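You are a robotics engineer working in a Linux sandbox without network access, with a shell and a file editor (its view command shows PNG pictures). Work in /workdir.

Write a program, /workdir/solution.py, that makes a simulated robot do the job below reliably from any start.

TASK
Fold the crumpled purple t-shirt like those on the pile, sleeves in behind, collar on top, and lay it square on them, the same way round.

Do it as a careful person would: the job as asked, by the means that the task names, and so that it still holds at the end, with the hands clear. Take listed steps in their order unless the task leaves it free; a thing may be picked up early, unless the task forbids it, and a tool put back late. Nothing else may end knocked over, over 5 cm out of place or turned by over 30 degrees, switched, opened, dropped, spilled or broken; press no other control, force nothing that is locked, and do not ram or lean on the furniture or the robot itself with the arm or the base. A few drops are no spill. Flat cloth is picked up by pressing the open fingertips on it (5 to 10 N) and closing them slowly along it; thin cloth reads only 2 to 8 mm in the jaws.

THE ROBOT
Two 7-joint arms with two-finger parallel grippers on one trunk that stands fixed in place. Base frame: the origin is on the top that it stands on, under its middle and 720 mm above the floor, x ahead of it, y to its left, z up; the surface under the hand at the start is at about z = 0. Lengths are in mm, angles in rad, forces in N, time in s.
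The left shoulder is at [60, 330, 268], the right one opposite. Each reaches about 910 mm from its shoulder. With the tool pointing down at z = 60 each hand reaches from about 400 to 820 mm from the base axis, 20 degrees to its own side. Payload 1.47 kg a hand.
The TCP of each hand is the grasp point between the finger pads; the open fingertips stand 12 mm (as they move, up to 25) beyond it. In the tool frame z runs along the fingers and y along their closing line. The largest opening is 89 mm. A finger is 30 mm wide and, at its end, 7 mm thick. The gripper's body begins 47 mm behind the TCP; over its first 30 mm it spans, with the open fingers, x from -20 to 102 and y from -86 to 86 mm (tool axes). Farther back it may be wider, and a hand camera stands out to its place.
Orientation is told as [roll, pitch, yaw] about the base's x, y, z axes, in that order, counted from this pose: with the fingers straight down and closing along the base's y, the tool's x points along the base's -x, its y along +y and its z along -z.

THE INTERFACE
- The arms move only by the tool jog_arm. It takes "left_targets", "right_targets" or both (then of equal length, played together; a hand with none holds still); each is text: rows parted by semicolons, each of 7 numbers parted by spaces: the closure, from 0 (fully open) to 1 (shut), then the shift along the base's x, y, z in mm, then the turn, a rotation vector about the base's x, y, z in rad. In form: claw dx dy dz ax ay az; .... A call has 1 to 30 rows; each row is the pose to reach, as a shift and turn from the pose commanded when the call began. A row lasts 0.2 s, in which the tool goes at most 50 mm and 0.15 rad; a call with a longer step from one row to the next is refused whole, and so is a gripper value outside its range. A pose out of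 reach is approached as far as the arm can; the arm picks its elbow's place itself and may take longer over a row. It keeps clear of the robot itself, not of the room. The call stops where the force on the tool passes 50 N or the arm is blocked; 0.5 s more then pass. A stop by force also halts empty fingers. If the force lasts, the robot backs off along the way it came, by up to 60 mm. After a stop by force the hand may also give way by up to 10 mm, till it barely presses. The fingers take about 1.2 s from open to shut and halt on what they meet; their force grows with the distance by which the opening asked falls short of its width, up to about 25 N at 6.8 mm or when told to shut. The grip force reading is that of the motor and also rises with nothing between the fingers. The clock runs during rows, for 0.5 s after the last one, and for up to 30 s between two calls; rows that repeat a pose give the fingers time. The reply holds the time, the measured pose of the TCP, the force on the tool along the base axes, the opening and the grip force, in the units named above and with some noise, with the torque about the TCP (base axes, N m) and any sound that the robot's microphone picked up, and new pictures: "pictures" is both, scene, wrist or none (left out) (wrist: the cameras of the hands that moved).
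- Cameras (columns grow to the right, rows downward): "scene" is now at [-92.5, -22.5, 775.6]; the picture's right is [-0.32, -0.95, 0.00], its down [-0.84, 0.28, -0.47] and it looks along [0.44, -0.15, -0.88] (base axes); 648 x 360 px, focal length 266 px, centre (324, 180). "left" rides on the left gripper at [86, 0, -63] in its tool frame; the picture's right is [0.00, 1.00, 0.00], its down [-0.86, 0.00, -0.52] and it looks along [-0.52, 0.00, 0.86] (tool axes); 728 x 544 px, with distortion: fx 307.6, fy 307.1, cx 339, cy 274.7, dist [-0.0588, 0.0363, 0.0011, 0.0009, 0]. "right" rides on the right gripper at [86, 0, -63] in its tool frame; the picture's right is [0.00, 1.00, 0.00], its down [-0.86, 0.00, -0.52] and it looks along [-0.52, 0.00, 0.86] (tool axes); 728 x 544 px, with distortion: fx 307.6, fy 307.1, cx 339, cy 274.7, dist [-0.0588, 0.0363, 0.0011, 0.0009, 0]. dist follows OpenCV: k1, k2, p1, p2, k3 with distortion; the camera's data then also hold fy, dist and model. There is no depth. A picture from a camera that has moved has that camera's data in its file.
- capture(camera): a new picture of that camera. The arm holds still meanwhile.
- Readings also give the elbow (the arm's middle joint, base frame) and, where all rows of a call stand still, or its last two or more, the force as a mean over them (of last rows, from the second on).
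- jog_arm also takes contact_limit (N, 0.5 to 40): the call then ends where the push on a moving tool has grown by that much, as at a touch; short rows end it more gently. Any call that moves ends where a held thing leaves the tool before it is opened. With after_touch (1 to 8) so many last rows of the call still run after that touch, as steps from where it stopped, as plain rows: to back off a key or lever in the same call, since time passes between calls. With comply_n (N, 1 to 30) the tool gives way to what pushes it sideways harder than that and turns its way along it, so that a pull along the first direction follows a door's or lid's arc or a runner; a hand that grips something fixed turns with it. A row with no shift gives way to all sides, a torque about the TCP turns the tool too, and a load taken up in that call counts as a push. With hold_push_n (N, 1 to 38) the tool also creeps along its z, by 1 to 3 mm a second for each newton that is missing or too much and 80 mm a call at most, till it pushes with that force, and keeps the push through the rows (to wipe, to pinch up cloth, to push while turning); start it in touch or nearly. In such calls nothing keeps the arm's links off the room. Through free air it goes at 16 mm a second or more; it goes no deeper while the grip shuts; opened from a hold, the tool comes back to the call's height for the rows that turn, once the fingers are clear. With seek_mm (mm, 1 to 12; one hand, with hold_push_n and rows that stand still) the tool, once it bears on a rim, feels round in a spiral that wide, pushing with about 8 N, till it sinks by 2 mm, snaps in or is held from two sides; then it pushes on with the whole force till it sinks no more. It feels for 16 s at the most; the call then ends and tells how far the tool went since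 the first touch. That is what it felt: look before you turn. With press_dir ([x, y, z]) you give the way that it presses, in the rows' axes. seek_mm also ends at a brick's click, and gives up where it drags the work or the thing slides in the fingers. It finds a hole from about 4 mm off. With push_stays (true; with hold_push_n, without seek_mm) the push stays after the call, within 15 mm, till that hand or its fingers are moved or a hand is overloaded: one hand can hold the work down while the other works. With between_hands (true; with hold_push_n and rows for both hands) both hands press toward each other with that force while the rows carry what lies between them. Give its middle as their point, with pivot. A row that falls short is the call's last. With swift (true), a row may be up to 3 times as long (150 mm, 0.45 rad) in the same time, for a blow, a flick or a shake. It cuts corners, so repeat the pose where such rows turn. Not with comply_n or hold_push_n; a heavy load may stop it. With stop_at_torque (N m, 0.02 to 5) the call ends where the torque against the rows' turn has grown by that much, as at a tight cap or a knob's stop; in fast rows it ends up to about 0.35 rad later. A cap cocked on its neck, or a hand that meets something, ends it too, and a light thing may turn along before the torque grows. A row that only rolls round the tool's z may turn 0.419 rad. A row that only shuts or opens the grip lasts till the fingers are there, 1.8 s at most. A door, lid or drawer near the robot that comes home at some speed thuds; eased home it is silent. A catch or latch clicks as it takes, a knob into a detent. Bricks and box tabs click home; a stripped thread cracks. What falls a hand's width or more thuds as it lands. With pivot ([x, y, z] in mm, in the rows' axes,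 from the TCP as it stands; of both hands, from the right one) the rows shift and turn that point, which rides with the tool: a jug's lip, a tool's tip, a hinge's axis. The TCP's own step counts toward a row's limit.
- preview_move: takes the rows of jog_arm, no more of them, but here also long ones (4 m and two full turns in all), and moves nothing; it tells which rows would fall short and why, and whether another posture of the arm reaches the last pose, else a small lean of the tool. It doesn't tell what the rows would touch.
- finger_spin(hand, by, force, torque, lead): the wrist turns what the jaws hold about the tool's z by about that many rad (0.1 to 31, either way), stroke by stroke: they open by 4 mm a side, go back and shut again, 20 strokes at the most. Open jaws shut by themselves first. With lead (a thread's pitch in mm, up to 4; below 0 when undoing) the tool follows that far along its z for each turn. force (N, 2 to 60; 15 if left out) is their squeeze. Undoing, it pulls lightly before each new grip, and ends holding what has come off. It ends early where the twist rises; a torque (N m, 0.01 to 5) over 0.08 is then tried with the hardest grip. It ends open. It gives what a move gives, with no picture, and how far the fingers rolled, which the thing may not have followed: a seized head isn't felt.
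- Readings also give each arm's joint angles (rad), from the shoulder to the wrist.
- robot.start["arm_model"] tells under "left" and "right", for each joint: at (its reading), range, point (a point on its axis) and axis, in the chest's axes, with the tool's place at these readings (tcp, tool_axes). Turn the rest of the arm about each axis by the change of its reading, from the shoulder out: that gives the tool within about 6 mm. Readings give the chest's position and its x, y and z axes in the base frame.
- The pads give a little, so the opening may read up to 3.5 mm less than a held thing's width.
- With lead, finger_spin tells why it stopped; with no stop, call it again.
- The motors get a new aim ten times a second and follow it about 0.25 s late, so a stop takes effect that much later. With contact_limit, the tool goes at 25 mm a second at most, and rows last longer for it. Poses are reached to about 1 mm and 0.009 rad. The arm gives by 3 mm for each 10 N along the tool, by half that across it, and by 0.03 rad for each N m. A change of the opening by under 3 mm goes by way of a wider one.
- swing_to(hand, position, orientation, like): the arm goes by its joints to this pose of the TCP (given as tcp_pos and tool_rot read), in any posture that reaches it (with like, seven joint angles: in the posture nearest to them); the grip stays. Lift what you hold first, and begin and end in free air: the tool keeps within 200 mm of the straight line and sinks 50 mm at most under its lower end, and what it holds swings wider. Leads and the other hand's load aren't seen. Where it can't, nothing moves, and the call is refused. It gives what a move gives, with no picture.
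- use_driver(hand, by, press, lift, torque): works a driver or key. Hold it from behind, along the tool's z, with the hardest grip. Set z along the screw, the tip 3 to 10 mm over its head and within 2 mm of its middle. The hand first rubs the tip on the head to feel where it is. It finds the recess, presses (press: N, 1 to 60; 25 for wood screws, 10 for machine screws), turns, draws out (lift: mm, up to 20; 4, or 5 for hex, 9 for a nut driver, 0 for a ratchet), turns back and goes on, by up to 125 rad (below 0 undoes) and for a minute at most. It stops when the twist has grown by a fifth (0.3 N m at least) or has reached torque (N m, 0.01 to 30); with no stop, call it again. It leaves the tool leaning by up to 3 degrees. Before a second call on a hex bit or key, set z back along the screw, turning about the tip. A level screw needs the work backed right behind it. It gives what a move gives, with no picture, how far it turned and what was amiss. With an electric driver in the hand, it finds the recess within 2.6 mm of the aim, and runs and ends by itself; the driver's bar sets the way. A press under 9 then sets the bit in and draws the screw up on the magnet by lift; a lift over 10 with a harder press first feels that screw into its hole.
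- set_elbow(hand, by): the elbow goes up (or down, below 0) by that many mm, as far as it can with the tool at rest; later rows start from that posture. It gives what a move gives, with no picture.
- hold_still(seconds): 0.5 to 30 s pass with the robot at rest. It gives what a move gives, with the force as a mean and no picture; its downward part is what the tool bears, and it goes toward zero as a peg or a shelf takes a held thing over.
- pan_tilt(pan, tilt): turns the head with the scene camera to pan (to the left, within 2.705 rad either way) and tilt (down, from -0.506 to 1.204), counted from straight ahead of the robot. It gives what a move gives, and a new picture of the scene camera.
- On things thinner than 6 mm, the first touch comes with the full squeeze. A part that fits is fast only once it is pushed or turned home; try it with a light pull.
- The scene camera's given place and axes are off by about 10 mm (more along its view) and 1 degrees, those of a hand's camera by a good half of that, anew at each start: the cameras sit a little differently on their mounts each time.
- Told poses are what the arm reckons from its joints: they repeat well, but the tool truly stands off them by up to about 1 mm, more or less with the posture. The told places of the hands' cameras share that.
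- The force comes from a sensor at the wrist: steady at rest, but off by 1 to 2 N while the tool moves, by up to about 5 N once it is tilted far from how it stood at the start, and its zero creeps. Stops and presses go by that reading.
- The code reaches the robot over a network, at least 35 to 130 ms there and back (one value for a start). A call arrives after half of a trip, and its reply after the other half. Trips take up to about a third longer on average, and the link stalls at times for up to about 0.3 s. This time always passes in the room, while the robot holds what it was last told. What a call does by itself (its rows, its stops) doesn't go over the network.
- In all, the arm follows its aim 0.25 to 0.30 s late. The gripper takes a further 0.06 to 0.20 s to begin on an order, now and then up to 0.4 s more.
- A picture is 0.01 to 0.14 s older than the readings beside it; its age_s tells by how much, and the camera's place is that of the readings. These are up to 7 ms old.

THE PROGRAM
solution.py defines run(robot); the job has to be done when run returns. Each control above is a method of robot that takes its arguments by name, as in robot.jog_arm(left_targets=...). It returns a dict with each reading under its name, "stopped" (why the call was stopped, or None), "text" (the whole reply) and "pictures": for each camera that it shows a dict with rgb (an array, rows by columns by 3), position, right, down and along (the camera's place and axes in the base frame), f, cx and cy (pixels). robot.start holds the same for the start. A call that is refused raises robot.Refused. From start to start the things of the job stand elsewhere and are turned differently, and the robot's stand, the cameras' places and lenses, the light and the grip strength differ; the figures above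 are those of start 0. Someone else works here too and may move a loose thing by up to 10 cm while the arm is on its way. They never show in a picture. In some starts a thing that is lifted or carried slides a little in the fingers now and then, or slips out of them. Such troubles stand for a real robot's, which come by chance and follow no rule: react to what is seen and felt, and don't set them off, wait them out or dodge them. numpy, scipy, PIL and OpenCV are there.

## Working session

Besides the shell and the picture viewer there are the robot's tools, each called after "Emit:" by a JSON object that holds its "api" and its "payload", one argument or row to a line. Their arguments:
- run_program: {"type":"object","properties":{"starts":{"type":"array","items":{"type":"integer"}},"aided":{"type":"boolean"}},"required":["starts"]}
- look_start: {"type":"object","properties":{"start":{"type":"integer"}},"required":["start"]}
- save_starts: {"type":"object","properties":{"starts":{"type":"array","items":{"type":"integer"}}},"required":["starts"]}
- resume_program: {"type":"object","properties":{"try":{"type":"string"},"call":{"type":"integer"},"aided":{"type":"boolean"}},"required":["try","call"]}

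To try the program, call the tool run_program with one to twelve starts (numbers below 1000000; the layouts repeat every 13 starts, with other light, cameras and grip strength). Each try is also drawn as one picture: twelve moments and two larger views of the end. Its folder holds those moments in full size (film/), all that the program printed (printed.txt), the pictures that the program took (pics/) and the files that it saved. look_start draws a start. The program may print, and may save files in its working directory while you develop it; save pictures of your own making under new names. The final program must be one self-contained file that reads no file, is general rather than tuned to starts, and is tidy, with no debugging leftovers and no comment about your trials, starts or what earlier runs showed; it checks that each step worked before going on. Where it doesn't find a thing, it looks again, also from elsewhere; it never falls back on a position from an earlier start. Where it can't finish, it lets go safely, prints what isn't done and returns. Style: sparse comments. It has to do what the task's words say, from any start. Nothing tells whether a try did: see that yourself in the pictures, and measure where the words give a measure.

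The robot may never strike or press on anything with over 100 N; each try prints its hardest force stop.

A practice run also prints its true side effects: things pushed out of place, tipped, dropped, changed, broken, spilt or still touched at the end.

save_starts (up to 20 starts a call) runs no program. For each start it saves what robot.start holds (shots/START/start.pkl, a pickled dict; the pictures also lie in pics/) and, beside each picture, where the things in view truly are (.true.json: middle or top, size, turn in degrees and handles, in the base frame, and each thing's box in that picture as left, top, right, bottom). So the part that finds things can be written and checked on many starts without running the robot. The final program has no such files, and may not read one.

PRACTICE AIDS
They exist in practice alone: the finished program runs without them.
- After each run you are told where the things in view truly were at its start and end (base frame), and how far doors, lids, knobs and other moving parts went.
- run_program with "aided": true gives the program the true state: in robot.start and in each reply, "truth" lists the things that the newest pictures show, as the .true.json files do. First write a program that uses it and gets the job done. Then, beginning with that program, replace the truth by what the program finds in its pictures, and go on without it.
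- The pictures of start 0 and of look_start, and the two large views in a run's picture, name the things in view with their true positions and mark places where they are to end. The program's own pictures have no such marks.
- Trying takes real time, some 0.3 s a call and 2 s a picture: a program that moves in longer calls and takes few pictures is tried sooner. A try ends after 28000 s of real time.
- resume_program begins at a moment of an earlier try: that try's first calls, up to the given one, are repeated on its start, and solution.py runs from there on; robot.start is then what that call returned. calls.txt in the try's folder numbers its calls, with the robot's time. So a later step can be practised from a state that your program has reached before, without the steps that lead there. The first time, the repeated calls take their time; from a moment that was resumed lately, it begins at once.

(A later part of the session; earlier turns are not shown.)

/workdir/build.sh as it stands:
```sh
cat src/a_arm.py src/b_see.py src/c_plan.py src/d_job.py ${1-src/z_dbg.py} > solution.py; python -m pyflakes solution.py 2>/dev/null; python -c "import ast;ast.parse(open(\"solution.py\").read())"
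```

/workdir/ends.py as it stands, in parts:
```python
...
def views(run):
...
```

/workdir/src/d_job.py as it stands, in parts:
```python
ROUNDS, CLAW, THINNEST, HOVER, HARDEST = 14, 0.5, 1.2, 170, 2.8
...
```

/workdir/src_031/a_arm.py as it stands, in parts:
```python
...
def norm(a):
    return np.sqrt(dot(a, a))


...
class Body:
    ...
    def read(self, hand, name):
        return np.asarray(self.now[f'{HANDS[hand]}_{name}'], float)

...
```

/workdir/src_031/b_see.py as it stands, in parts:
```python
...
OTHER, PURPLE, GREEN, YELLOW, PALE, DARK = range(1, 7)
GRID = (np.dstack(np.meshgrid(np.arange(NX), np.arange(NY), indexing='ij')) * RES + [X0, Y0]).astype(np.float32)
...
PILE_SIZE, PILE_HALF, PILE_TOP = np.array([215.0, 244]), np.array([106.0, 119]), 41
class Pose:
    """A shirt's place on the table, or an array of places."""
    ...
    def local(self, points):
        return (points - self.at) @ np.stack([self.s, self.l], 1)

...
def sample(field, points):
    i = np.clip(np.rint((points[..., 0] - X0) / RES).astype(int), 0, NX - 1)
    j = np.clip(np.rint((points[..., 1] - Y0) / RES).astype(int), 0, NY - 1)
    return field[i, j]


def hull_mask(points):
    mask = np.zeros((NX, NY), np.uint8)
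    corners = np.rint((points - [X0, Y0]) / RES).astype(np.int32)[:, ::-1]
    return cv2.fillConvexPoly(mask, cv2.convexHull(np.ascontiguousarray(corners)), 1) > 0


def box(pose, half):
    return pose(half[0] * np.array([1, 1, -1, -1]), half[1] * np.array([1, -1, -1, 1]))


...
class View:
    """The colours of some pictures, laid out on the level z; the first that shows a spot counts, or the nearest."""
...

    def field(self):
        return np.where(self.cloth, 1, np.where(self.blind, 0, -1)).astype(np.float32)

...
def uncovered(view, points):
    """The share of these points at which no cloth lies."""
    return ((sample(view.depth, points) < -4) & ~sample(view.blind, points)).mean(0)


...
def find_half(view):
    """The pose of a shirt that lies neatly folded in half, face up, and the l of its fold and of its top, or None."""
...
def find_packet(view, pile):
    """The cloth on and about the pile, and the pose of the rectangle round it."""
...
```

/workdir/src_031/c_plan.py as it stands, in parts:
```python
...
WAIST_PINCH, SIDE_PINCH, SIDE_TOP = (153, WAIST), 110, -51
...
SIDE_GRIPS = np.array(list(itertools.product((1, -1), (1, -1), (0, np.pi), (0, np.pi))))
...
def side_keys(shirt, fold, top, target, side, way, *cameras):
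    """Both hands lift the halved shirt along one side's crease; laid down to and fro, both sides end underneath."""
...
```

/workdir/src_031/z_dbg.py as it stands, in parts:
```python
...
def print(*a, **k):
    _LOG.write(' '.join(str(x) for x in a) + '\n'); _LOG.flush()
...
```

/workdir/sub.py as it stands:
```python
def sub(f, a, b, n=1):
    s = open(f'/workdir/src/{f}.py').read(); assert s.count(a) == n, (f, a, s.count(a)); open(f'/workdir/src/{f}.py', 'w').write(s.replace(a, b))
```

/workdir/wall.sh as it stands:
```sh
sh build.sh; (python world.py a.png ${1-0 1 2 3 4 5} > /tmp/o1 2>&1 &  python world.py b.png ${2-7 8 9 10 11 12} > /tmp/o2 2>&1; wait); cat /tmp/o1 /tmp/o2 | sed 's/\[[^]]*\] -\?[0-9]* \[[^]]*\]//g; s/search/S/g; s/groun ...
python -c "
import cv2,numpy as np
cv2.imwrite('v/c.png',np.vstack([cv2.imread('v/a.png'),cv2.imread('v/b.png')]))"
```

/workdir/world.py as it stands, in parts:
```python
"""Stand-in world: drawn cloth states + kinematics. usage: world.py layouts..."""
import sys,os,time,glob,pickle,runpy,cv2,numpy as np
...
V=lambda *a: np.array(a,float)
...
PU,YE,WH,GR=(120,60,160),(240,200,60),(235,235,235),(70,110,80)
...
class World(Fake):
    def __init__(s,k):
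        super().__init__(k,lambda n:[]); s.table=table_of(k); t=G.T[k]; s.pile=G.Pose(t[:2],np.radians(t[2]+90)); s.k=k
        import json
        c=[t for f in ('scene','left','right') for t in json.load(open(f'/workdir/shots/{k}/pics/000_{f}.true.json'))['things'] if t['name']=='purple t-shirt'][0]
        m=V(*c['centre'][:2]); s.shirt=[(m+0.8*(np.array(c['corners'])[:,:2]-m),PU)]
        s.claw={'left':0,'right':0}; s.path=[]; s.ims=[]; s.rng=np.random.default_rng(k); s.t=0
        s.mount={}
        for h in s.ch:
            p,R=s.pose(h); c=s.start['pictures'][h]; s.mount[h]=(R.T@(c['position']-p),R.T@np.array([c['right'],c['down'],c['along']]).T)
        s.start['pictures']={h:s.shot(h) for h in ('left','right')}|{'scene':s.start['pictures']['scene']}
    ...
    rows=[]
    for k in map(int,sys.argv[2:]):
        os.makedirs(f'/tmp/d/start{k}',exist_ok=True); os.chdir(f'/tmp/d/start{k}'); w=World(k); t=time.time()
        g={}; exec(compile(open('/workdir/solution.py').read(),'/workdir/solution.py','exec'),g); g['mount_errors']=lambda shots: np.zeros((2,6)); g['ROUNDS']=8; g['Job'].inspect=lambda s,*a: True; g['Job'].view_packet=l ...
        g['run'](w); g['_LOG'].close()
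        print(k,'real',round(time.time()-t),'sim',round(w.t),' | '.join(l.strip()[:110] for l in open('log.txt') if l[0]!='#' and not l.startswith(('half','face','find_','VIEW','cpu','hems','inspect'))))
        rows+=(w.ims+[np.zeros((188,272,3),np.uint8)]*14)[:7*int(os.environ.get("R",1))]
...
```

```bash
cd /workdir && cat > /tmp/t.py <<'E'
import sys; sys.path.insert(0,'/workdir')
import ends; from ends import *
ends.print=lambda *a: None
from tools import grid
ims=[]
for run in ('020','021','026','031'):
    for name,after,held,cs,get in views(run):
        if after=='fold_half':
            v,room=get(); h=find_half(v)
            if not h: continue
            shirt,fold,top=h; s,l=shirt.local(GRID[v.cloth]).T
            e=[[round(float(l[np.abs(s-k*a)<4].max(initial=-999))) for a in (90,110,130,150,165)] for k in (1,-1)]
            H=shirt.local(cs[:2,:2]); H=H[np.argsort(-H[:,0])]
            sys.stdout.write(f'{name} fold {fold:.0f} top {top:.0f} {e} H {H.round().tolist()} N {shirt.local(cs[4,:2]).round()}\n')
E
python /tmp/t.py
```

```text
020s155 260 fold -248 top 6 [[-15, -19, -24, -47, -57], [-10, -15, -22, -28, -32]] H [[142.0, -30.0], [-185.0, -51.0]] N [ 7. -8.]
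020s22 95 fold -245 top 5 [[-12, -15, -16, -17, -20], [-12, -14, -17, -17, -18]] H [[162.0, -25.0], [-176.0, -14.0]] N [-0. -5.]
020s26 111 fold -232 top 20 [[14, 14, 13, 1, -59], [16, 15, 13, 11, 8]] H [[151.0, -8.0], [-191.0, 4.0]] N [  8. -12.]
020s26 153 fold -244 top 12 [[-5, -10, -17, -26, -31], [-1, -2, -1, 0, -57]] H [[178.0, -70.0], [-154.0, -3.0]] N [-4. -3.]
020s27 119 fold -242 top 6 [[3, 2, -1, -16, -27], [1, -1, -3, -8, -9]] H [[149.0, -34.0], [-164.0, -19.0]] N [  3. -13.]
020s31 121 fold -243 top 6 [[2, 2, -3, -60, -66], [-12, -17, -22, -26, -32]] H [[132.0, -14.0], [-195.0, -67.0]] N [ 13. -12.]
020s32 116 fold -239 top 12 [[1, -4, -18, -38, -50], [5, 3, 2, 0, -2]] H [[146.0, -47.0], [-173.0, -4.0]] N [ -1. -13.]
020s34 108 fold -249 top 8 [[-7, -13, -20, -29, -36], [-26, -27, -28, -59, -78]] H [[179.0, -62.0], [-143.0, -29.0]] N [ 8. -9.]
020s34 239 fold -266 top -2 [[-17, -24, -31, -39, -47], [-35, -47, -58, -68, -76]] H [[163.0, -102.0], [-167.0, -80.0]] N [ -9. -22.]
020s36 150 fold -241 top 10 [[-6, -14, -23, -29, -35], [-15, -22, -38, -48, -56]] H [[174.0, -62.0], [-140.0, -58.0]] N [  3. -15.]
020s37 238 fold -248 top 1 [[-17, -26, -34, -44, -51], [-16, -24, -31, -39, -46]] H [[149.0, -70.0], [-178.0, -70.0]] N [  1. -10.]
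020s42 269 fold -242 top 4 [[-15, -20, -27, -40, -50], [-7, -13, -17, -23, -25]] H [[121.0, -46.0], [-195.0, -47.0]] N [  1. -11.]
020s49 152 fold -245 top 2 [[-25, -38, -54, -65, -75], [-9, -14, -20, -23, -28]] H [[110.0, -60.0], [-214.0, -62.0]] N [  6. -14.]
021s39 119 fold -236 top 15 [[9, 3, -14, -37, -46], [10, 8, 7, 6, 5]] H [[115.0, -21.0], [-180.0, 1.0]] N [ 7. -8.]
021s40 116 fold -236 top 11 [[8, 8, 5, -27, -58], [2, 0, -2, -5, -8]] H [[128.0, -5.0], [-197.0, -13.0]] N [  8. -10.]
021s44 124 fold -246 top 10 [[-7, -7, -9, -14, -52], [-9, -13, -16, -24, -29]] H [[143.0, -19.0], [-174.0, -56.0]] N [ 7. -7.]
021s46 118 fold -250 top 3 [[-5, -7, -11, -14, -19], [-15, -22, -31, -42, -51]] H [[173.0, -21.0], [-173.0, -78.0]] N [ 2. -8.]
021s47 179 fold -236 top 11 [[1, 0, -4, -11, -17], [-7, -13, -65, -85, -108]] H [[193.0, -31.0], [-117.0, -39.0]] N [-10. -13.]
021s50 101 fold -242 top 5 [[-6, -6, -8, -8, -8], [-7, -7, -10, -10, -10]] H [[176.0, -11.0], [-175.0, -9.0]] N [ 3. -7.]
021s51 117 fold -251 top 9 [[-19, -30, -38, -49, -58], [-8, -17, -22, -32, -38]] H [[139.0, -76.0], [-169.0, -81.0]] N [10. -7.]
021s51 285 fold -250 top 7 [[-14, -23, -35, -45, -54], [-13, -18, -24, -33, -38]] H [[121.0, -57.0], [-195.0, -70.0]] N [ 5. -2.]
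021s60 135 fold -239 top 5 [[-10, -14, -23, -33, -42], [-21, -25, -30, -38, -44]] H [[147.0, -60.0], [-169.0, -53.0]] N [ -4. -14.]
021s62 167 fold -235 top 15 [[0, -1, -7, -10, -11], [4, -45, -56, -95, -999]] H [[201.0, -68.0], [-98.0, -15.0]] N [ -4. -12.]
021s68 152 fold -246 top 4 [[-14, -22, -29, -37, -40], [-45, -31, -22, -27, -40]] H [[170.0, -50.0], [-164.0, -23.0]] N [-8. -8.]
021s75 153 fold -248 top 9 [[-11, -17, -25, -33, -43], [-12, -21, -24, -30, -36]] H [[148.0, -35.0], [-165.0, -48.0]] N [ 0. -6.]
021s75 287 fold -258 top -4 [[-25, -35, -43, -59, -77], [-23, -29, -38, -45, -53]] H [[133.0, -52.0], [-183.0, -69.0]] N [-16. -10.]
021s75 413 fold -236 top 5 [[1, -2, -6, -21, -54], [-5, -9, -12, -18, -22]] H [[137.0, -39.0], [-152.0, -49.0]] N [-10. -13.]
026s101 145 fold -233 top 10 [[-10, -19, -27, -37, -44], [-12, -22, -24, -23, -33]] H [[140.0, -61.0], [-156.0, -60.0]] N [-12. -13.]
026s114 132 fold -243 top 10 [[-6, -10, -17, -22, -26], [-7, -10, -17, -50, -60]] H [[172.0, -60.0], [-128.0, -27.0]] N [ -9. -10.]
026s168 147 fold -244 top 8 [[-9, -15, -16, -20, -24], [-13, -14, -15, -16, -47]] H [[181.0, -37.0], [-160.0, -22.0]] N [ 9. -8.]
026s28 119 fold -245 top 11 [[-8, -9, -8, -9, -14], [-9, -16, -24, -30, -35]] H [[161.0, -14.0], [-192.0, -47.0]] N [ 9. -4.]
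026s35 96 fold -242 top 10 [[-7, -11, -13, -13, -14], [-9, -9, -11, -14, -15]] H [[176.0, -17.0], [-174.0, -17.0]] N [ 4. -2.]
026s52 122 fold -230 top 23 [[11, 8, 0, -23, -65], [17, 15, 14, 11, 8]] H [[132.0, -11.0], [-192.0, 4.0]] N [  1. -10.]
026s57 124 fold -240 top 14 [[14, 7, 2, -9, -20], [-4, -15, -35, -50, -58]] H [[159.0, -45.0], [-134.0, -51.0]] N [  6. -10.]
026s73 114 fold -244 top 11 [[-7, -17, -23, -31, -40], [-11, -13, -17, -20, -26]] H [[135.0, -64.0], [-159.0, -35.0]] N [-3. -7.]
026s81 151 fold -251 top 10 [[-8, -15, -22, -25, -31], [-33, -19, -26, -34, -42]] H [[154.0, -37.0], [-160.0, -60.0]] N [-2. -5.]
026s86 109 fold -244 top 3 [[-14, -15, -16, -34, -51], [-17, -25, -30, -33, -36]] H [[129.0, -40.0], [-175.0, -39.0]] N [ 0. -9.]
031s169 158 fold -238 top 7 [[6, 6, 6, 2, 1], [2, -2, -5, -11, -17]] H [[159.0, 3.0], [-168.0, -26.0]] N [ 4. -9.]
031s171 95 fold -246 top 9 [[-8, -11, -15, -22, -27], [-8, -10, -11, -13, -15]] H [[177.0, -33.0], [-161.0, -19.0]] N [ 1. -3.]
031s172 196 fold -240 top 13 [[-2, -8, -12, -23, -29], [-11, -12, -17, -44, -55]] H [[182.0, -61.0], [-135.0, -51.0]] N [-3. -7.]
031s175 116 fold -233 top 15 [[14, 14, 14, 12, 10], [14, 12, 10, 8, 7]] H [[176.0, 8.0], [-175.0, -0.0]] N [  5. -10.]
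031s176 98 fold -242 top 2 [[-3, -2, -3, -6, -9], [-15, -21, -22, -22, -23]] H [[169.0, -13.0], [-174.0, -17.0]] N [ 2. -6.]
031s177 174 fold -251 top 9 [[-7, -16, -24, -33, -43], [-18, -31, -40, -47, -55]] H [[163.0, -77.0], [-157.0, -57.0]] N [ 0. -6.]
031s178 161 fold -242 top 11 [[-5, -9, -16, -24, -30], [-8, -5, -16, -57, -70]] H [[189.0, -84.0], [-103.0, -23.0]] N [-11.  -8.]
031s179 171 fold -243 top -0 [[-20, -25, -32, -37, -42], [-16, -25, -33, -42, -49]] H [[180.0, -59.0], [-147.0, -78.0]] N [ -5. -14.]
031s181 123 fold -250 top 4 [[-13, -19, -28, -36, -45], [-25, -32, -40, -51, -61]] H [[175.0, -68.0], [-138.0, -81.0]] N [ 5. -7.]
031s181 250 fold -244 top 5 [[-11, -12, -13, -15, -18], [-13, -13, -17, -22, -51]] H [[193.0, -25.0], [-155.0, -32.0]] N [  4. -10.]
031s185 167 fold -238 top -1 [[-2, -4, -7, -17, -61], [-2, -5, -8, -14, -18]] H [[146.0, -32.0], [-173.0, -43.0]] N [ -4. -27.]
031s192 147 fold -241 top 9 [[-2, -6, -12, -18, -22], [-17, -21, -63, -88, -999]] H [[186.0, -76.0], [-104.0, -35.0]] N [ 17. -15.]
031s192 269 fold -254 top 2 [[-10, -19, -27, -34, -39], [-38, -47, -55, -65, -77]] H [[198.0, -127.0], [-129.0, -70.0]] N [15. -9.]
```

```bash
cd /workdir && python - <<'E'
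from sub import sub
sub('b_see','174, 467, -143, -202, -236','174, 467, -143, -202, -233')
sub('b_see','abs(slope) / 0.17','abs(slope) / 0.15')
sub('d_job','tops = np.minimum(edges - 19, SIDE_TOP + 1.5 * min(fold + 250, 0)) - 12 * self.missed','tops = np.minimum(edges - 38, SIDE_TOP + 1.5 * min(fold + 247, 0)) - 18 * self.missed')
sub('d_job','''        keys = side_keys(shirt, fold, tops[costs.argmin()], target, *SIDE_GRIPS[costs.argmin()])
        least, self.missed = THINNEST if self.missed else 3.5, True
''','''        side, way, *cameras = SIDE_GRIPS[costs.argmin()]
        keys = side_keys(shirt, fold, tops[costs.argmin()], target, side, way, *cameras)
        least, self.missed = THINNEST if self.missed else (5.2, 3.5)[::int(way)], True
''')
sub('d_job','''        if min(self.body.read(h, 'finger_gap') for h in hands) < least:''','''        if np.any(np.array([self.body.read(h, 'finger_gap') for h in hands]) < least):''')
sub('d_job','''        view.cloth = find_packet(view, self.pile)[0]
        if untidiness''','''        view.cloth, pose = find_packet(view, self.pile)
        if uncovered(view.cloth | view.blind, self.pile) > 0.03:
            self.pile = pose
        if untidiness''')
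E
grep -n "kind == GREEN" src/d_job.py
```

```text
42:            self.green |= morph(view.kind == GREEN, cv2.MORPH_OPEN, 6)
109:                if (View(pics[-1:], 35).kind == GREEN)[hull_mask(box(self.pile, PILE_HALF - 20))].mean() > 0.06:
128:        bare = View([self.picture(hands[0])], view.z).kind == GREEN
```

```bash
cd /workdir && python - <<'E'
from sub import sub
sub('d_job','''        if uncovered(view.cloth | view.blind, self.pile) > 0.03:
''','''        if view.lacks(self.pile):
''')
sub('d_job','''                if (View(pics[-1:], 35).kind == GREEN)[hull_mask(box(self.pile, PILE_HALF - 20))].mean() > 0.06:
''','''                if View(pics[-1:], 35).lacks(self.pile):
''')
sub('b_see','''    def field(self):''','''    def lacks(self, pile):
        """Whether the table shows where the pile should stand."""
        return (self.kind == GREEN)[hull_mask(box(pile, PILE_HALF - 20))].mean() > 0.06

    def field(self):''')
s=open('world.py').read()
s=s.replace("""        s.claw={'left':0""","""        if var:
            g=np.random.default_rng(var); mir=V(1,-1 if var%2 else 1)
            for _ in range(999):
                d=g.uniform(-90,90,2); T=(s.table+d)*mir; m=G.hull_mask(T); ins=cv2.distanceTransform(m.astype(np.uint8),cv2.DIST_L2,5)*2
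                P=G.Pose((s.pile.at+d)*mir,s.pile.angle*mir[1])
                if G.sample(ins,np.array([(60,330),(60,-330),(0,0.)])).min()>60 and min(G.norm(P.at-b) for b in ((60,330),(60,-330),(0,0)))>240: break
            s.table=T; s.pile=P; s.shirt=[((s.shirt[0][0]+d)*mir,PU)]; s.k=f'{k}/{var}'
        s.claw={'left':0""").replace("def __init__(s,k):","def __init__(s,k,var=0):").replace("for k in map(int,sys.argv[2:]):","for k,var in [(int(a.split('/')[0]),int((a+'/0').split('/')[1])) for a in sys.argv[2:]]:").replace("w=World(k);","w=World(k,var);").replace("print(k,'real'","print(k,var,w.pile.at.round(),'real'")
open('world.py','w').write(s)
E
time R=1 sh wall.sh "0/1 2/1 3/1 5/1 9/1" "7/1 8/1 10/1 12/1 4/1" | sed 's/| why[^|]*//g; s/| dock[^|]*//g' | cut -c1-420
```

```text
0 1 [ 315. -242.] real 12 sim 214 dock ((0.9761538233134619), []) | S 0.44 g 0.10  | S 0.68 g 0.08  | trail | S 2.79 g 0.01  | spread | S 3.55 g 0.00  | flatten | S 1.54 g 0.25  | fold_half | side -51.0 [11.59 11.56  6.37  5.96 33.72 30.84 46.05 43.1  10.77 10.85  1.62  0.88 25.45 18.55 26.52 19.18] | fold_sides 
2 1 [ 281. -498.] real 10 sim 273 S 1.51 g 0.01  | S 0.09 g 0.03  | trail | S 0.29 g 0.03  | spread | S 0.10 g 0.04  | flatten | S 1.10 g 0.63  | fold_half | side -51.0 [ 0.21  1.68  1.87  1.63 19.96 16.4  20.62 18.28  1.97  1.6   2.59  1.97 18.38 17.83 19.29 17.48] | fold_sides 
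3 1 [400. -61.] real 10 sim 291 dock ((2.4427128), [(0, (60.0)), (1, (-75.0))]) | make_room | S 1.23 g 0.03  | S 3.13 g 0.03  | trail | S 3.04 g 0.02  | spread | S 3.40 g 0.01  | flatten | S 5.15 g 2.34  | fold_half | side -75.79842814930413 [10.6  10.9   3.13  9.33 11.44 11.2  23.25 23.06 12.69 12.86 13.45 11.04 10.46 11.05 2 | fold_sides 
5 1 [471. 263.] real 9 sim 220 S 2.81 g 0.20  | S 10.43 g 0.04  | S 0.77 g 0.19  | S 1.15 g 0.02  | trail | S 0.67 g 0.07  | spread | S 0.32 g 0.04  | flatten | S 0.50 g 0.02  | fold_half | side -51.0 [27.37 17.53 16.82  8.53  0.39  9.54 12.03 12.08 25.29 18.82 22.15 19.78  0.94  9.71 11.81 11.98] | fold_sides 
9 1 [ 354. -568.] real 11 sim 270 S 2.66 g 0.01  | S 0.09 g 0.02  | trail | S 0.30 g 0.02  | spread | S 0.52 g 0.05  | flatten | S 0.70 g 0.20  | fold_half | side -51.0 [ 0.28  1.68  2.06  1.68 22.1  18.5  21.3  17.81  2.12  1.6   3.05  2.12 18.75 17.58 18.83 16.83] | fold_sides 
7 1 [ 282. -639.] real 10 sim 281 S 0.06 g 0.00  | trail | S 0.38 g 0.03  | spread | S 2.29 g 0.02  | flatten | S 1.95 g 0.47  | fold_half | side -51.0 [11.35 11.38  2.19  1.64 14.7  11.25 22.29 21.36 11.45 11.42 12.7  12.87 15.14 11.16 18.98 18.99] | fold_sides 
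8 1 [509. -18.] real 9 sim 249 dock ((0.31363976), [(1, (-90.0))]) | make_room | S 0.47 g 0.17  | S 1.10 g 0.03  | trail | S 2.15 g 0.14  | spread | S 2.21 g 0.01  | flatten | S 2.37 g 0.09  | fold_half | side -51.0 [11.38 11.7   1.42  9.32 12.85 12.27 25.36 24.09  7.16  9.76  9.57  9.74 11.85 11.95 22.84 21.97] | fold_sides 
10 1 [439. -86.] real 11 sim 332 dock ((1.3280604), [(0, (75.0)), (1, (-60.0))]) | make_room | S 0.58 g 0.17  | S 0.78 g 0.01  | trail | S 2.68 g 0.02  | spread | S 6.36 g 0.00  | flatten | S 3.44 g 0.02  | flatten | S 3.76 g 0.61  | fold_half | side -51.0 [10.87 11.25  1.74  9.31 13.27 12.12 25.85 24.69 11.91 11.98 12.42 10.02 11.27 13.8  22.86 22.52] | fold_sides 
12 1 [523. 307.] real 10 sim 251 S 0.94 g 0.01  | S 0.55 g 0.02  | trail | S 1.06 g 0.08  | spread | S 0.30 g 0.04  | flatten | S 0.58 g 0.02  | fold_half | side -51.0 [18.89 12.65 17.06  9.76  0.54  9.82  3.15  9.99 26.23 21.12 24.36 21.94  0.78 10.08 11.98 12.04] | fold_sides 
4 1 [ 515. -242.] real 10 sim 242 S 0.16 g 0.08  | S 0.23 g 0.12  | trail | S 0.55 g 0.01  | spread | S 2.08 g 0.04  | flatten | S 0.52 g 0.00  | S 0.50 g 0.00  | flatten | S 0.14 g 0.05  | fold_half | side -51.0 [ 0.78 11.41  1.7  11.4  20.39 19.01 29.6  28.68  0.06 11.38  1.57 11.4  19.32 18.72 27.48 27.29] | fold_sides 
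real	0m51.711s
user	1m38.630s
sys	0m3.515s
```

View /workdir/v/c.png

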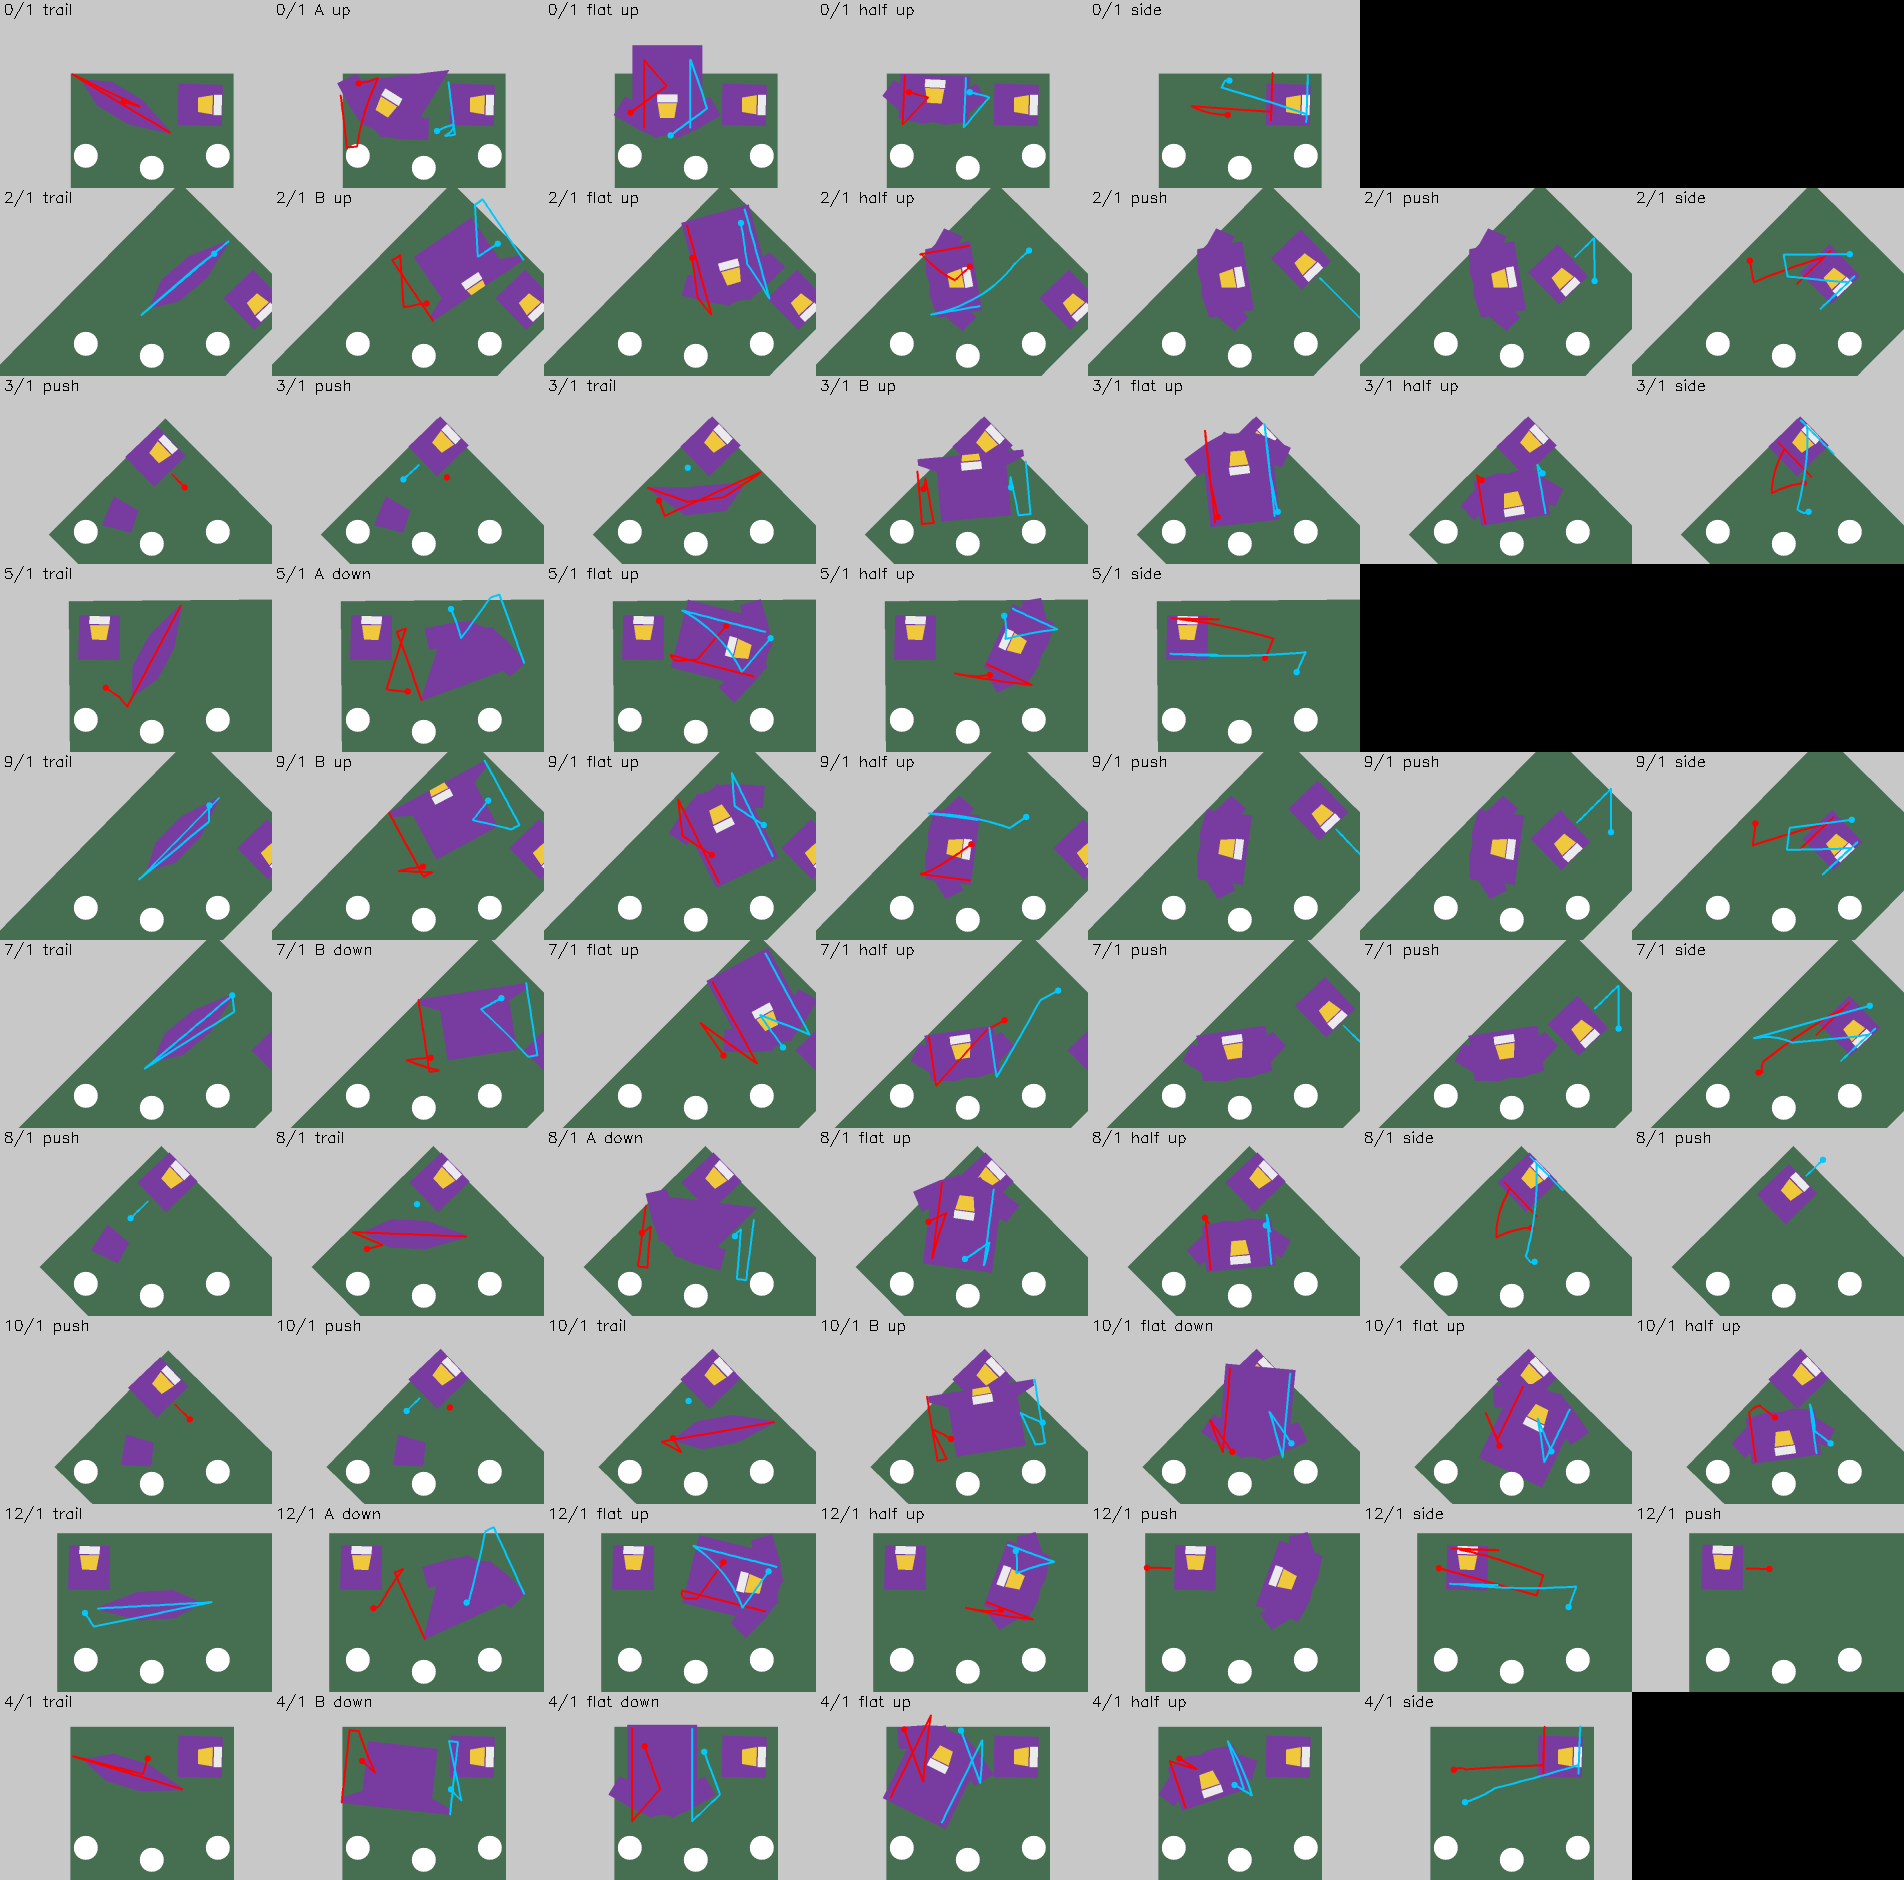

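```bash
cd /workdir && python - <<'E'
from sub import sub
sub('a_arm','1.5 * np.maximum(tip[..., 2] - 200, 0))','1.5 * np.clip(tip[..., 2] - 200, 0, 105))')
sub('d_job','HARDEST = 14,','HARDEST = 16,')
E
R=1 sh wall.sh "3 0" "10 8" | sed 's/| why[^|]*//g; s/| dock[^|]*//g' | cut -c1-300; sh build.sh; cp -r src src_032
```

```text
3 0 [434.  75.] real 11 sim 327 dock ((1.4158096), [(0, (-75.0)), (1, (-60.0))]) | make_room | S 0.88 g 0.01  | S 0.62 g 0.19  | trail | S 2.69 g 0.02  | spread | S 5.57 g 0.01  | flatten | S 3.45 g 0.02  | flatten | S 3.75 g 1.01  | fold_half | side -51.0 [22.47 13.49 22.66 10.77  9.59 11.78  6.84 
0 0 [349. 256.] real 13 sim 217 dock ((0.7585437940486408), []) | S 0.62 g 0.08  | S 0.27 g 0.10  | trail | S 1.50 g 0.09  | spread | S 1.32 g 0.03  | flatten | S 0.85 g 0.30  | fold_half | side -51.0 [17.96 19.15 26.1  25.26  9.8   9.79  2.75  0.39 25.08 23.69 36.85 24.82  9.65  9.72  2.75  2.81] |
10 0 [434.   4.] real 12 sim 355 dock ((1.4661971), [(0, (-90.0)), (1, (-60.0))]) | make_room | S 1.84 g 0.03  | S 0.72 g 0.03  | trail | S 2.60 g 0.06  | spread | S 3.89 g 0.01  | flatten | S 3.29 g 0.00  | flatten | S 3.35 g 0.00  | flatten | S 2.63 g 0.35  | fold_half | side -51.0 [21.81 11.14 21
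8 0 [569. -66.] real 8 sim 210 S 0.41 g 0.04  | S 0.24 g 0.02  | trail | S 2.14 g 0.04  | spread | S 3.08 g 0.08  | flatten | S 1.26 g 0.07  | fold_half | side -51.0 [21.42 12.72 21.02 11.31 10.89 10.99  1.99  1.58 20.41 10.77 20.82 16.6  11.95 11.93  3.02  1.69] | fold_sides 
```

Emit:
{"api": "run_program", "payload": {
  "starts": [183,186,180,182,188,198,205,190,203,194,187,191],
  "aided": true
}}

```text
start 183: the program ran to its end; ended at 441 s after 195 calls; force stops 0; side effects: none; picture: runs/032_start183/film.png
truly, at the start (base frame, mm): purple t-shirt middle [394.0, -85.0, 24.0], its own corners (two of the hem, then the upper outer ends) [[364.0, -22.0, 1.0], [374.0, -46.0, 2.0], [359.0, -129.0, 1.0], [477.0, 18.0, 1.0]], the middle of its top edge [454.0, -115.0, 2.0], 20% lying open; folded purple t-shirt middle [449.0, 256.0, 31.0], turned -179.0 degrees; folded purple t-shirt middle [452.0, 259.0, 10.0], turned 179.0 degrees
truly, at the end (base frame, mm): purple t-shirt middle [450.0, 262.0, 55.0], its own corners (two of the hem, then the upper outer ends) [[498.0, 182.0, 45.0], [450.0, 181.0, 43.0], [462.0, 243.0, 42.0], [426.0, 236.0, 65.0]], the middle of its top edge [443.0, 128.0, 38.0], 29% lying open; folded purple t-shirt middle [449.0, 256.0, 31.0], turned -179.0 degrees; folded purple t-shirt middle [452.0, 259.0, 10.0], turned 179.0 degrees

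start 186: the program ran to its end; ended at 385 s after 162 calls; force stops 0; side effects: none; picture: runs/032_start186/film.png
truly, at the start (base frame, mm): purple t-shirt middle [455.0, -39.0, 24.0], its own corners (two of the hem, then the upper outer ends) [[462.0, 30.0, 1.0], [459.0, 4.0, 2.0], [402.0, -58.0, 1.0], [580.0, 5.0, 1.0]], the middle of its top edge [490.0, -96.0, 2.0], 20% lying open; folded purple t-shirt middle [549.0, 256.0, 31.0], turned -179.0 degrees; folded purple t-shirt middle [552.0, 259.0, 10.0], turned 179.0 degrees
truly, at the end (base frame, mm): purple t-shirt middle [546.0, 266.0, 53.0], its own corners (two of the hem, then the upper outer ends) [[622.0, 127.0, 47.0], [508.0, 163.0, 43.0], [553.0, 249.0, 42.0], [525.0, 268.0, 60.0]], the middle of its top edge [546.0, 155.0, 48.0], 30% lying open; folded purple t-shirt middle [549.0, 256.0, 31.0], turned -179.0 degrees; folded purple t-shirt middle [552.0, 259.0, 10.0], turned 179.0 degrees

start 180: the program ran to its end; ended at 535 s after 296 calls; force stops 0; side effects: tee pile was pushed out of place; picture: runs/032_start180/film.png
truly, at the start (base frame, mm): purple t-shirt middle [425.0, 311.0, 24.0], its own corners (two of the hem, then the upper outer ends) [[370.0, 353.0, 1.0], [390.0, 337.0, 2.0], [414.0, 256.0, 1.0], [452.0, 441.0, 1.0]], the middle of its top edge [492.0, 312.0, 2.0], 21% lying open; folded purple t-shirt middle [278.0, 569.0, 31.0], turned -134.0 degrees; folded purple t-shirt middle [279.0, 573.0, 10.0], turned -136.0 degrees
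truly, at the end (base frame, mm): purple t-shirt middle [237.0, 537.0, 53.0], its own corners (two of the hem, then the upper outer ends) [[339.0, 465.0, 43.0], [302.0, 427.0, 43.0], [242.0, 565.0, 42.0], [228.0, 493.0, 58.0]], the middle of its top edge [322.0, 468.0, 50.0], 29% lying open; folded purple t-shirt middle [256.0, 526.0, 10.0], turned -132.0 degrees

start 182: the program ran to its end; ended at 509 s after 219 calls; force stops 0; side effects: merch tee on the floor; picture: runs/032_start182/film.png
truly, at the start (base frame, mm): purple t-shirt middle [333.0, -56.0, 24.0], its own corners (two of the hem, then the upper outer ends) [[333.0, 13.0, 1.0], [332.0, -13.0, 2.0], [282.0, -81.0, 1.0], [453.0, 0.0, 1.0]], the middle of its top edge [374.0, -110.0, 2.0], 20% lying open; folded purple t-shirt middle [349.0, 256.0, 31.0], turned -179.0 degrees; folded purple t-shirt middle [352.0, 258.0, 10.0], turned 179.0 degrees
truly, at the end (base frame, mm): purple t-shirt middle [559.0, -241.0, -683.0], its own corners (two of the hem, then the upper outer ends) [[523.0, -299.0, -718.0], [505.0, -263.0, -675.0], [702.0, -205.0, -709.0], [491.0, -243.0, -634.0]], the middle of its top edge [571.0, -144.0, -718.0], 19% lying open; folded purple t-shirt middle [349.0, 256.0, 31.0], turned -179.0 degrees; folded purple t-shirt middle [352.0, 258.0, 10.0], turned 179.0 degrees

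start 188: the program ran to its end; ended at 305 s after 134 calls; force stops 0; side effects: none; picture: runs/032_start188/film.png
truly, at the start (base frame, mm): purple t-shirt middle [323.0, -51.0, 24.0], its own corners (two of the hem, then the upper outer ends) [[315.0, 18.0, 1.0], [317.0, -8.0, 2.0], [276.0, -82.0, 1.0], [435.0, 20.0, 1.0]], the middle of its top edge [371.0, -99.0, 2.0], 21% lying open; folded purple t-shirt middle [349.0, 256.0, 31.0], turned -179.0 degrees; folded purple t-shirt middle [352.0, 258.0, 10.0], turned 179.0 degrees
truly, at the end (base frame, mm): purple t-shirt middle [339.0, 277.0, 59.0], its own corners (two of the hem, then the upper outer ends) [[293.0, 218.0, 43.0], [382.0, 190.0, 52.0], [254.0, 265.0, 42.0], [318.0, 256.0, 43.0]], the middle of its top edge [341.0, 168.0, 54.0], 22% lying open; folded purple t-shirt middle [349.0, 256.0, 31.0], turned -179.0 degrees; folded purple t-shirt middle [352.0, 258.0, 10.0], turned 179.0 degrees

start 198: the program ran to its end; ended at 501 s after 240 calls; force stops 0; side effects: none; picture: runs/032_start198/film.png
truly, at the start (base frame, mm): purple t-shirt middle [162.0, -144.0, 24.0], its own corners (two of the hem, then the upper outer ends) [[209.0, -94.0, 1.0], [191.0, -112.0, 2.0], [108.0, -128.0, 1.0], [287.0, -185.0, 1.0]], the middle of its top edge [155.0, -211.0, 2.0], 21% lying open; folded purple t-shirt middle [427.0, 75.0, 31.0], turned 136.0 degrees; folded purple t-shirt middle [432.0, 75.0, 10.0], turned 134.0 degrees
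truly, at the end (base frame, mm): purple t-shirt middle [455.0, 81.0, 55.0], its own corners (two of the hem, then the upper outer ends) [[407.0, -50.0, 46.0], [394.0, 7.0, 43.0], [438.0, 52.0, 42.0], [434.0, 56.0, 65.0]], the middle of its top edge [360.0, 13.0, 59.0], 26% lying open

start 205: the program ran to its end; ended at 751 s after 337 calls; force stops 0; side effects: none; picture: runs/032_start205/film.png
truly, at the start (base frame, mm): purple t-shirt middle [144.0, -153.0, 24.0], its own corners (two of the hem, then the upper outer ends) [[201.0, -115.0, 1.0], [180.0, -128.0, 2.0], [95.0, -126.0, 1.0], [258.0, -221.0, 1.0]], the middle of its top edge [123.0, -218.0, 2.0], 21% lying open; folded purple t-shirt middle [427.0, 5.0, 31.0], turned 136.0 degrees; folded purple t-shirt middle [432.0, 4.0, 10.0], turned 134.0 degrees
truly, at the end (base frame, mm): purple t-shirt middle [316.0, 22.0, 15.0], its own corners (two of the hem, then the upper outer ends) [[252.0, -16.0, 14.0], [427.0, -231.0, -10.0], [117.0, -84.0, 5.0], [469.0, 198.0, -38.0]], the middle of its top edge [216.0, 180.0, 5.0], 57% lying open

start 190: the program ran to its end; ended at 321 s after 139 calls; force stops 0; side effects: none; picture: runs/032_start190/film.png
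truly, at the start (base frame, mm): purple t-shirt middle [308.0, -290.0, 24.0], its own corners (two of the hem, then the upper outer ends) [[345.0, -232.0, 1.0], [330.0, -253.0, 2.0], [252.0, -284.0, 1.0], [439.0, -306.0, 1.0]], the middle of its top edge [314.0, -357.0, 2.0], 20% lying open; folded purple t-shirt middle [569.0, -66.0, 31.0], turned 136.0 degrees; folded purple t-shirt middle [573.0, -67.0, 10.0], turned 134.0 degrees
truly, at the end (base frame, mm): purple t-shirt middle [577.0, -64.0, 56.0], its own corners (two of the hem, then the upper outer ends) [[549.0, -159.0, 45.0], [512.0, -118.0, 43.0], [568.0, -101.0, 42.0], [550.0, -51.0, 67.0]], the middle of its top edge [489.0, -146.0, 43.0], 27% lying open

start 203: the program ran to its end; ended at 621 s after 265 calls; force stops 0; side effects: none; picture: runs/032_start203/film.png
truly, at the start (base frame, mm): purple t-shirt middle [308.0, -290.0, 24.0], its own corners (two of the hem, then the upper outer ends) [[345.0, -232.0, 1.0], [330.0, -253.0, 2.0], [252.0, -284.0, 1.0], [439.0, -306.0, 1.0]], the middle of its top edge [314.0, -357.0, 2.0], 20% lying open; folded purple t-shirt middle [569.0, -66.0, 31.0], turned 136.0 degrees; folded purple t-shirt middle [573.0, -67.0, 10.0], turned 134.0 degrees
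truly, at the end (base frame, mm): purple t-shirt middle [569.0, -59.0, 52.0], its own corners (two of the hem, then the upper outer ends) [[516.0, -183.0, 41.0], [479.0, -116.0, 43.0], [567.0, -112.0, 42.0], [554.0, -33.0, 57.0]], the middle of its top edge [493.0, -148.0, 49.0], 28% lying open

start 194: the program ran to its end; ended at 710 s after 299 calls; force stops 0; side effects: none; picture: runs/032_start194/film.png
truly, at the start (base frame, mm): purple t-shirt middle [249.0, -276.0, 24.0], its own corners (two of the hem, then the upper outer ends) [[307.0, -238.0, 1.0], [285.0, -251.0, 2.0], [200.0, -247.0, 1.0], [362.0, -344.0, 1.0]], the middle of its top edge [227.0, -339.0, 2.0], 21% lying open; folded purple t-shirt middle [555.0, -299.0, 31.0], turned 91.0 degrees; folded purple t-shirt middle [558.0, -303.0, 10.0], turned 89.0 degrees
truly, at the end (base frame, mm): purple t-shirt middle [572.0, -292.0, 51.0], its own corners (two of the hem, then the upper outer ends) [[460.0, -324.0, 43.0], [495.0, -261.0, 43.0], [558.0, -326.0, 42.0], [539.0, -260.0, 51.0]], the middle of its top edge [441.0, -292.0, 42.0], 30% lying open; folded purple t-shirt middle [562.0, -292.0, 31.0], turned 92.0 degrees; folded purple t-shirt middle [565.0, -290.0, 10.0], turned 89.0 degrees

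start 187: the program ran to its end; ended at 413 s after 179 calls; force stops 0; side effects: none; picture: runs/032_start187/film.png
truly, at the start (base frame, mm): purple t-shirt middle [198.0, -144.0, 24.0], its own corners (two of the hem, then the upper outer ends) [[266.0, -131.0, 1.0], [240.0, -135.0, 2.0], [164.0, -99.0, 1.0], [276.0, -250.0, 1.0]], the middle of its top edge [153.0, -194.0, 2.0], 21% lying open; folded purple t-shirt middle [505.0, -249.0, 31.0], turned 91.0 degrees; folded purple t-shirt middle [508.0, -253.0, 10.0], turned 89.0 degrees
truly, at the end (base frame, mm): purple t-shirt middle [509.0, -247.0, 53.0], its own corners (two of the hem, then the upper outer ends) [[393.0, -293.0, 43.0], [408.0, -229.0, 43.0], [487.0, -281.0, 43.0], [481.0, -222.0, 58.0]], the middle of its top edge [386.0, -234.0, 50.0], 28% lying open; folded purple t-shirt middle [505.0, -249.0, 31.0], turned 91.0 degrees; folded purple t-shirt middle [508.0, -253.0, 10.0], turned 89.0 degrees

start 191: the program ran to its end; ended at 337 s after 152 calls; force stops 0; side effects: none; picture: runs/032_start191/film.png
truly, at the start (base frame, mm): purple t-shirt middle [494.0, 196.0, 24.0], its own corners (two of the hem, then the upper outer ends) [[428.0, 216.0, 1.0], [452.0, 207.0, 2.0], [504.0, 140.0, 1.0], [474.0, 327.0, 1.0]], the middle of its top edge [557.0, 220.0, 2.0], 21% lying open; folded purple t-shirt middle [349.0, 498.0, 31.0], turned -134.0 degrees; folded purple t-shirt middle [349.0, 503.0, 10.0], turned -136.0 degrees
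truly, at the end (base frame, mm): purple t-shirt middle [344.0, 490.0, 53.0], its own corners (two of the hem, then the upper outer ends) [[462.0, 437.0, 40.0], [401.0, 405.0, 43.0], [352.0, 486.0, 42.0], [339.0, 454.0, 63.0]], the middle of its top edge [421.0, 397.0, 51.0], 28% lying open; folded purple t-shirt middle [343.0, 490.0, 31.0], turned -135.0 degrees; folded purple t-shirt middle [344.0, 483.0, 10.0], turned -137.0 degrees
```

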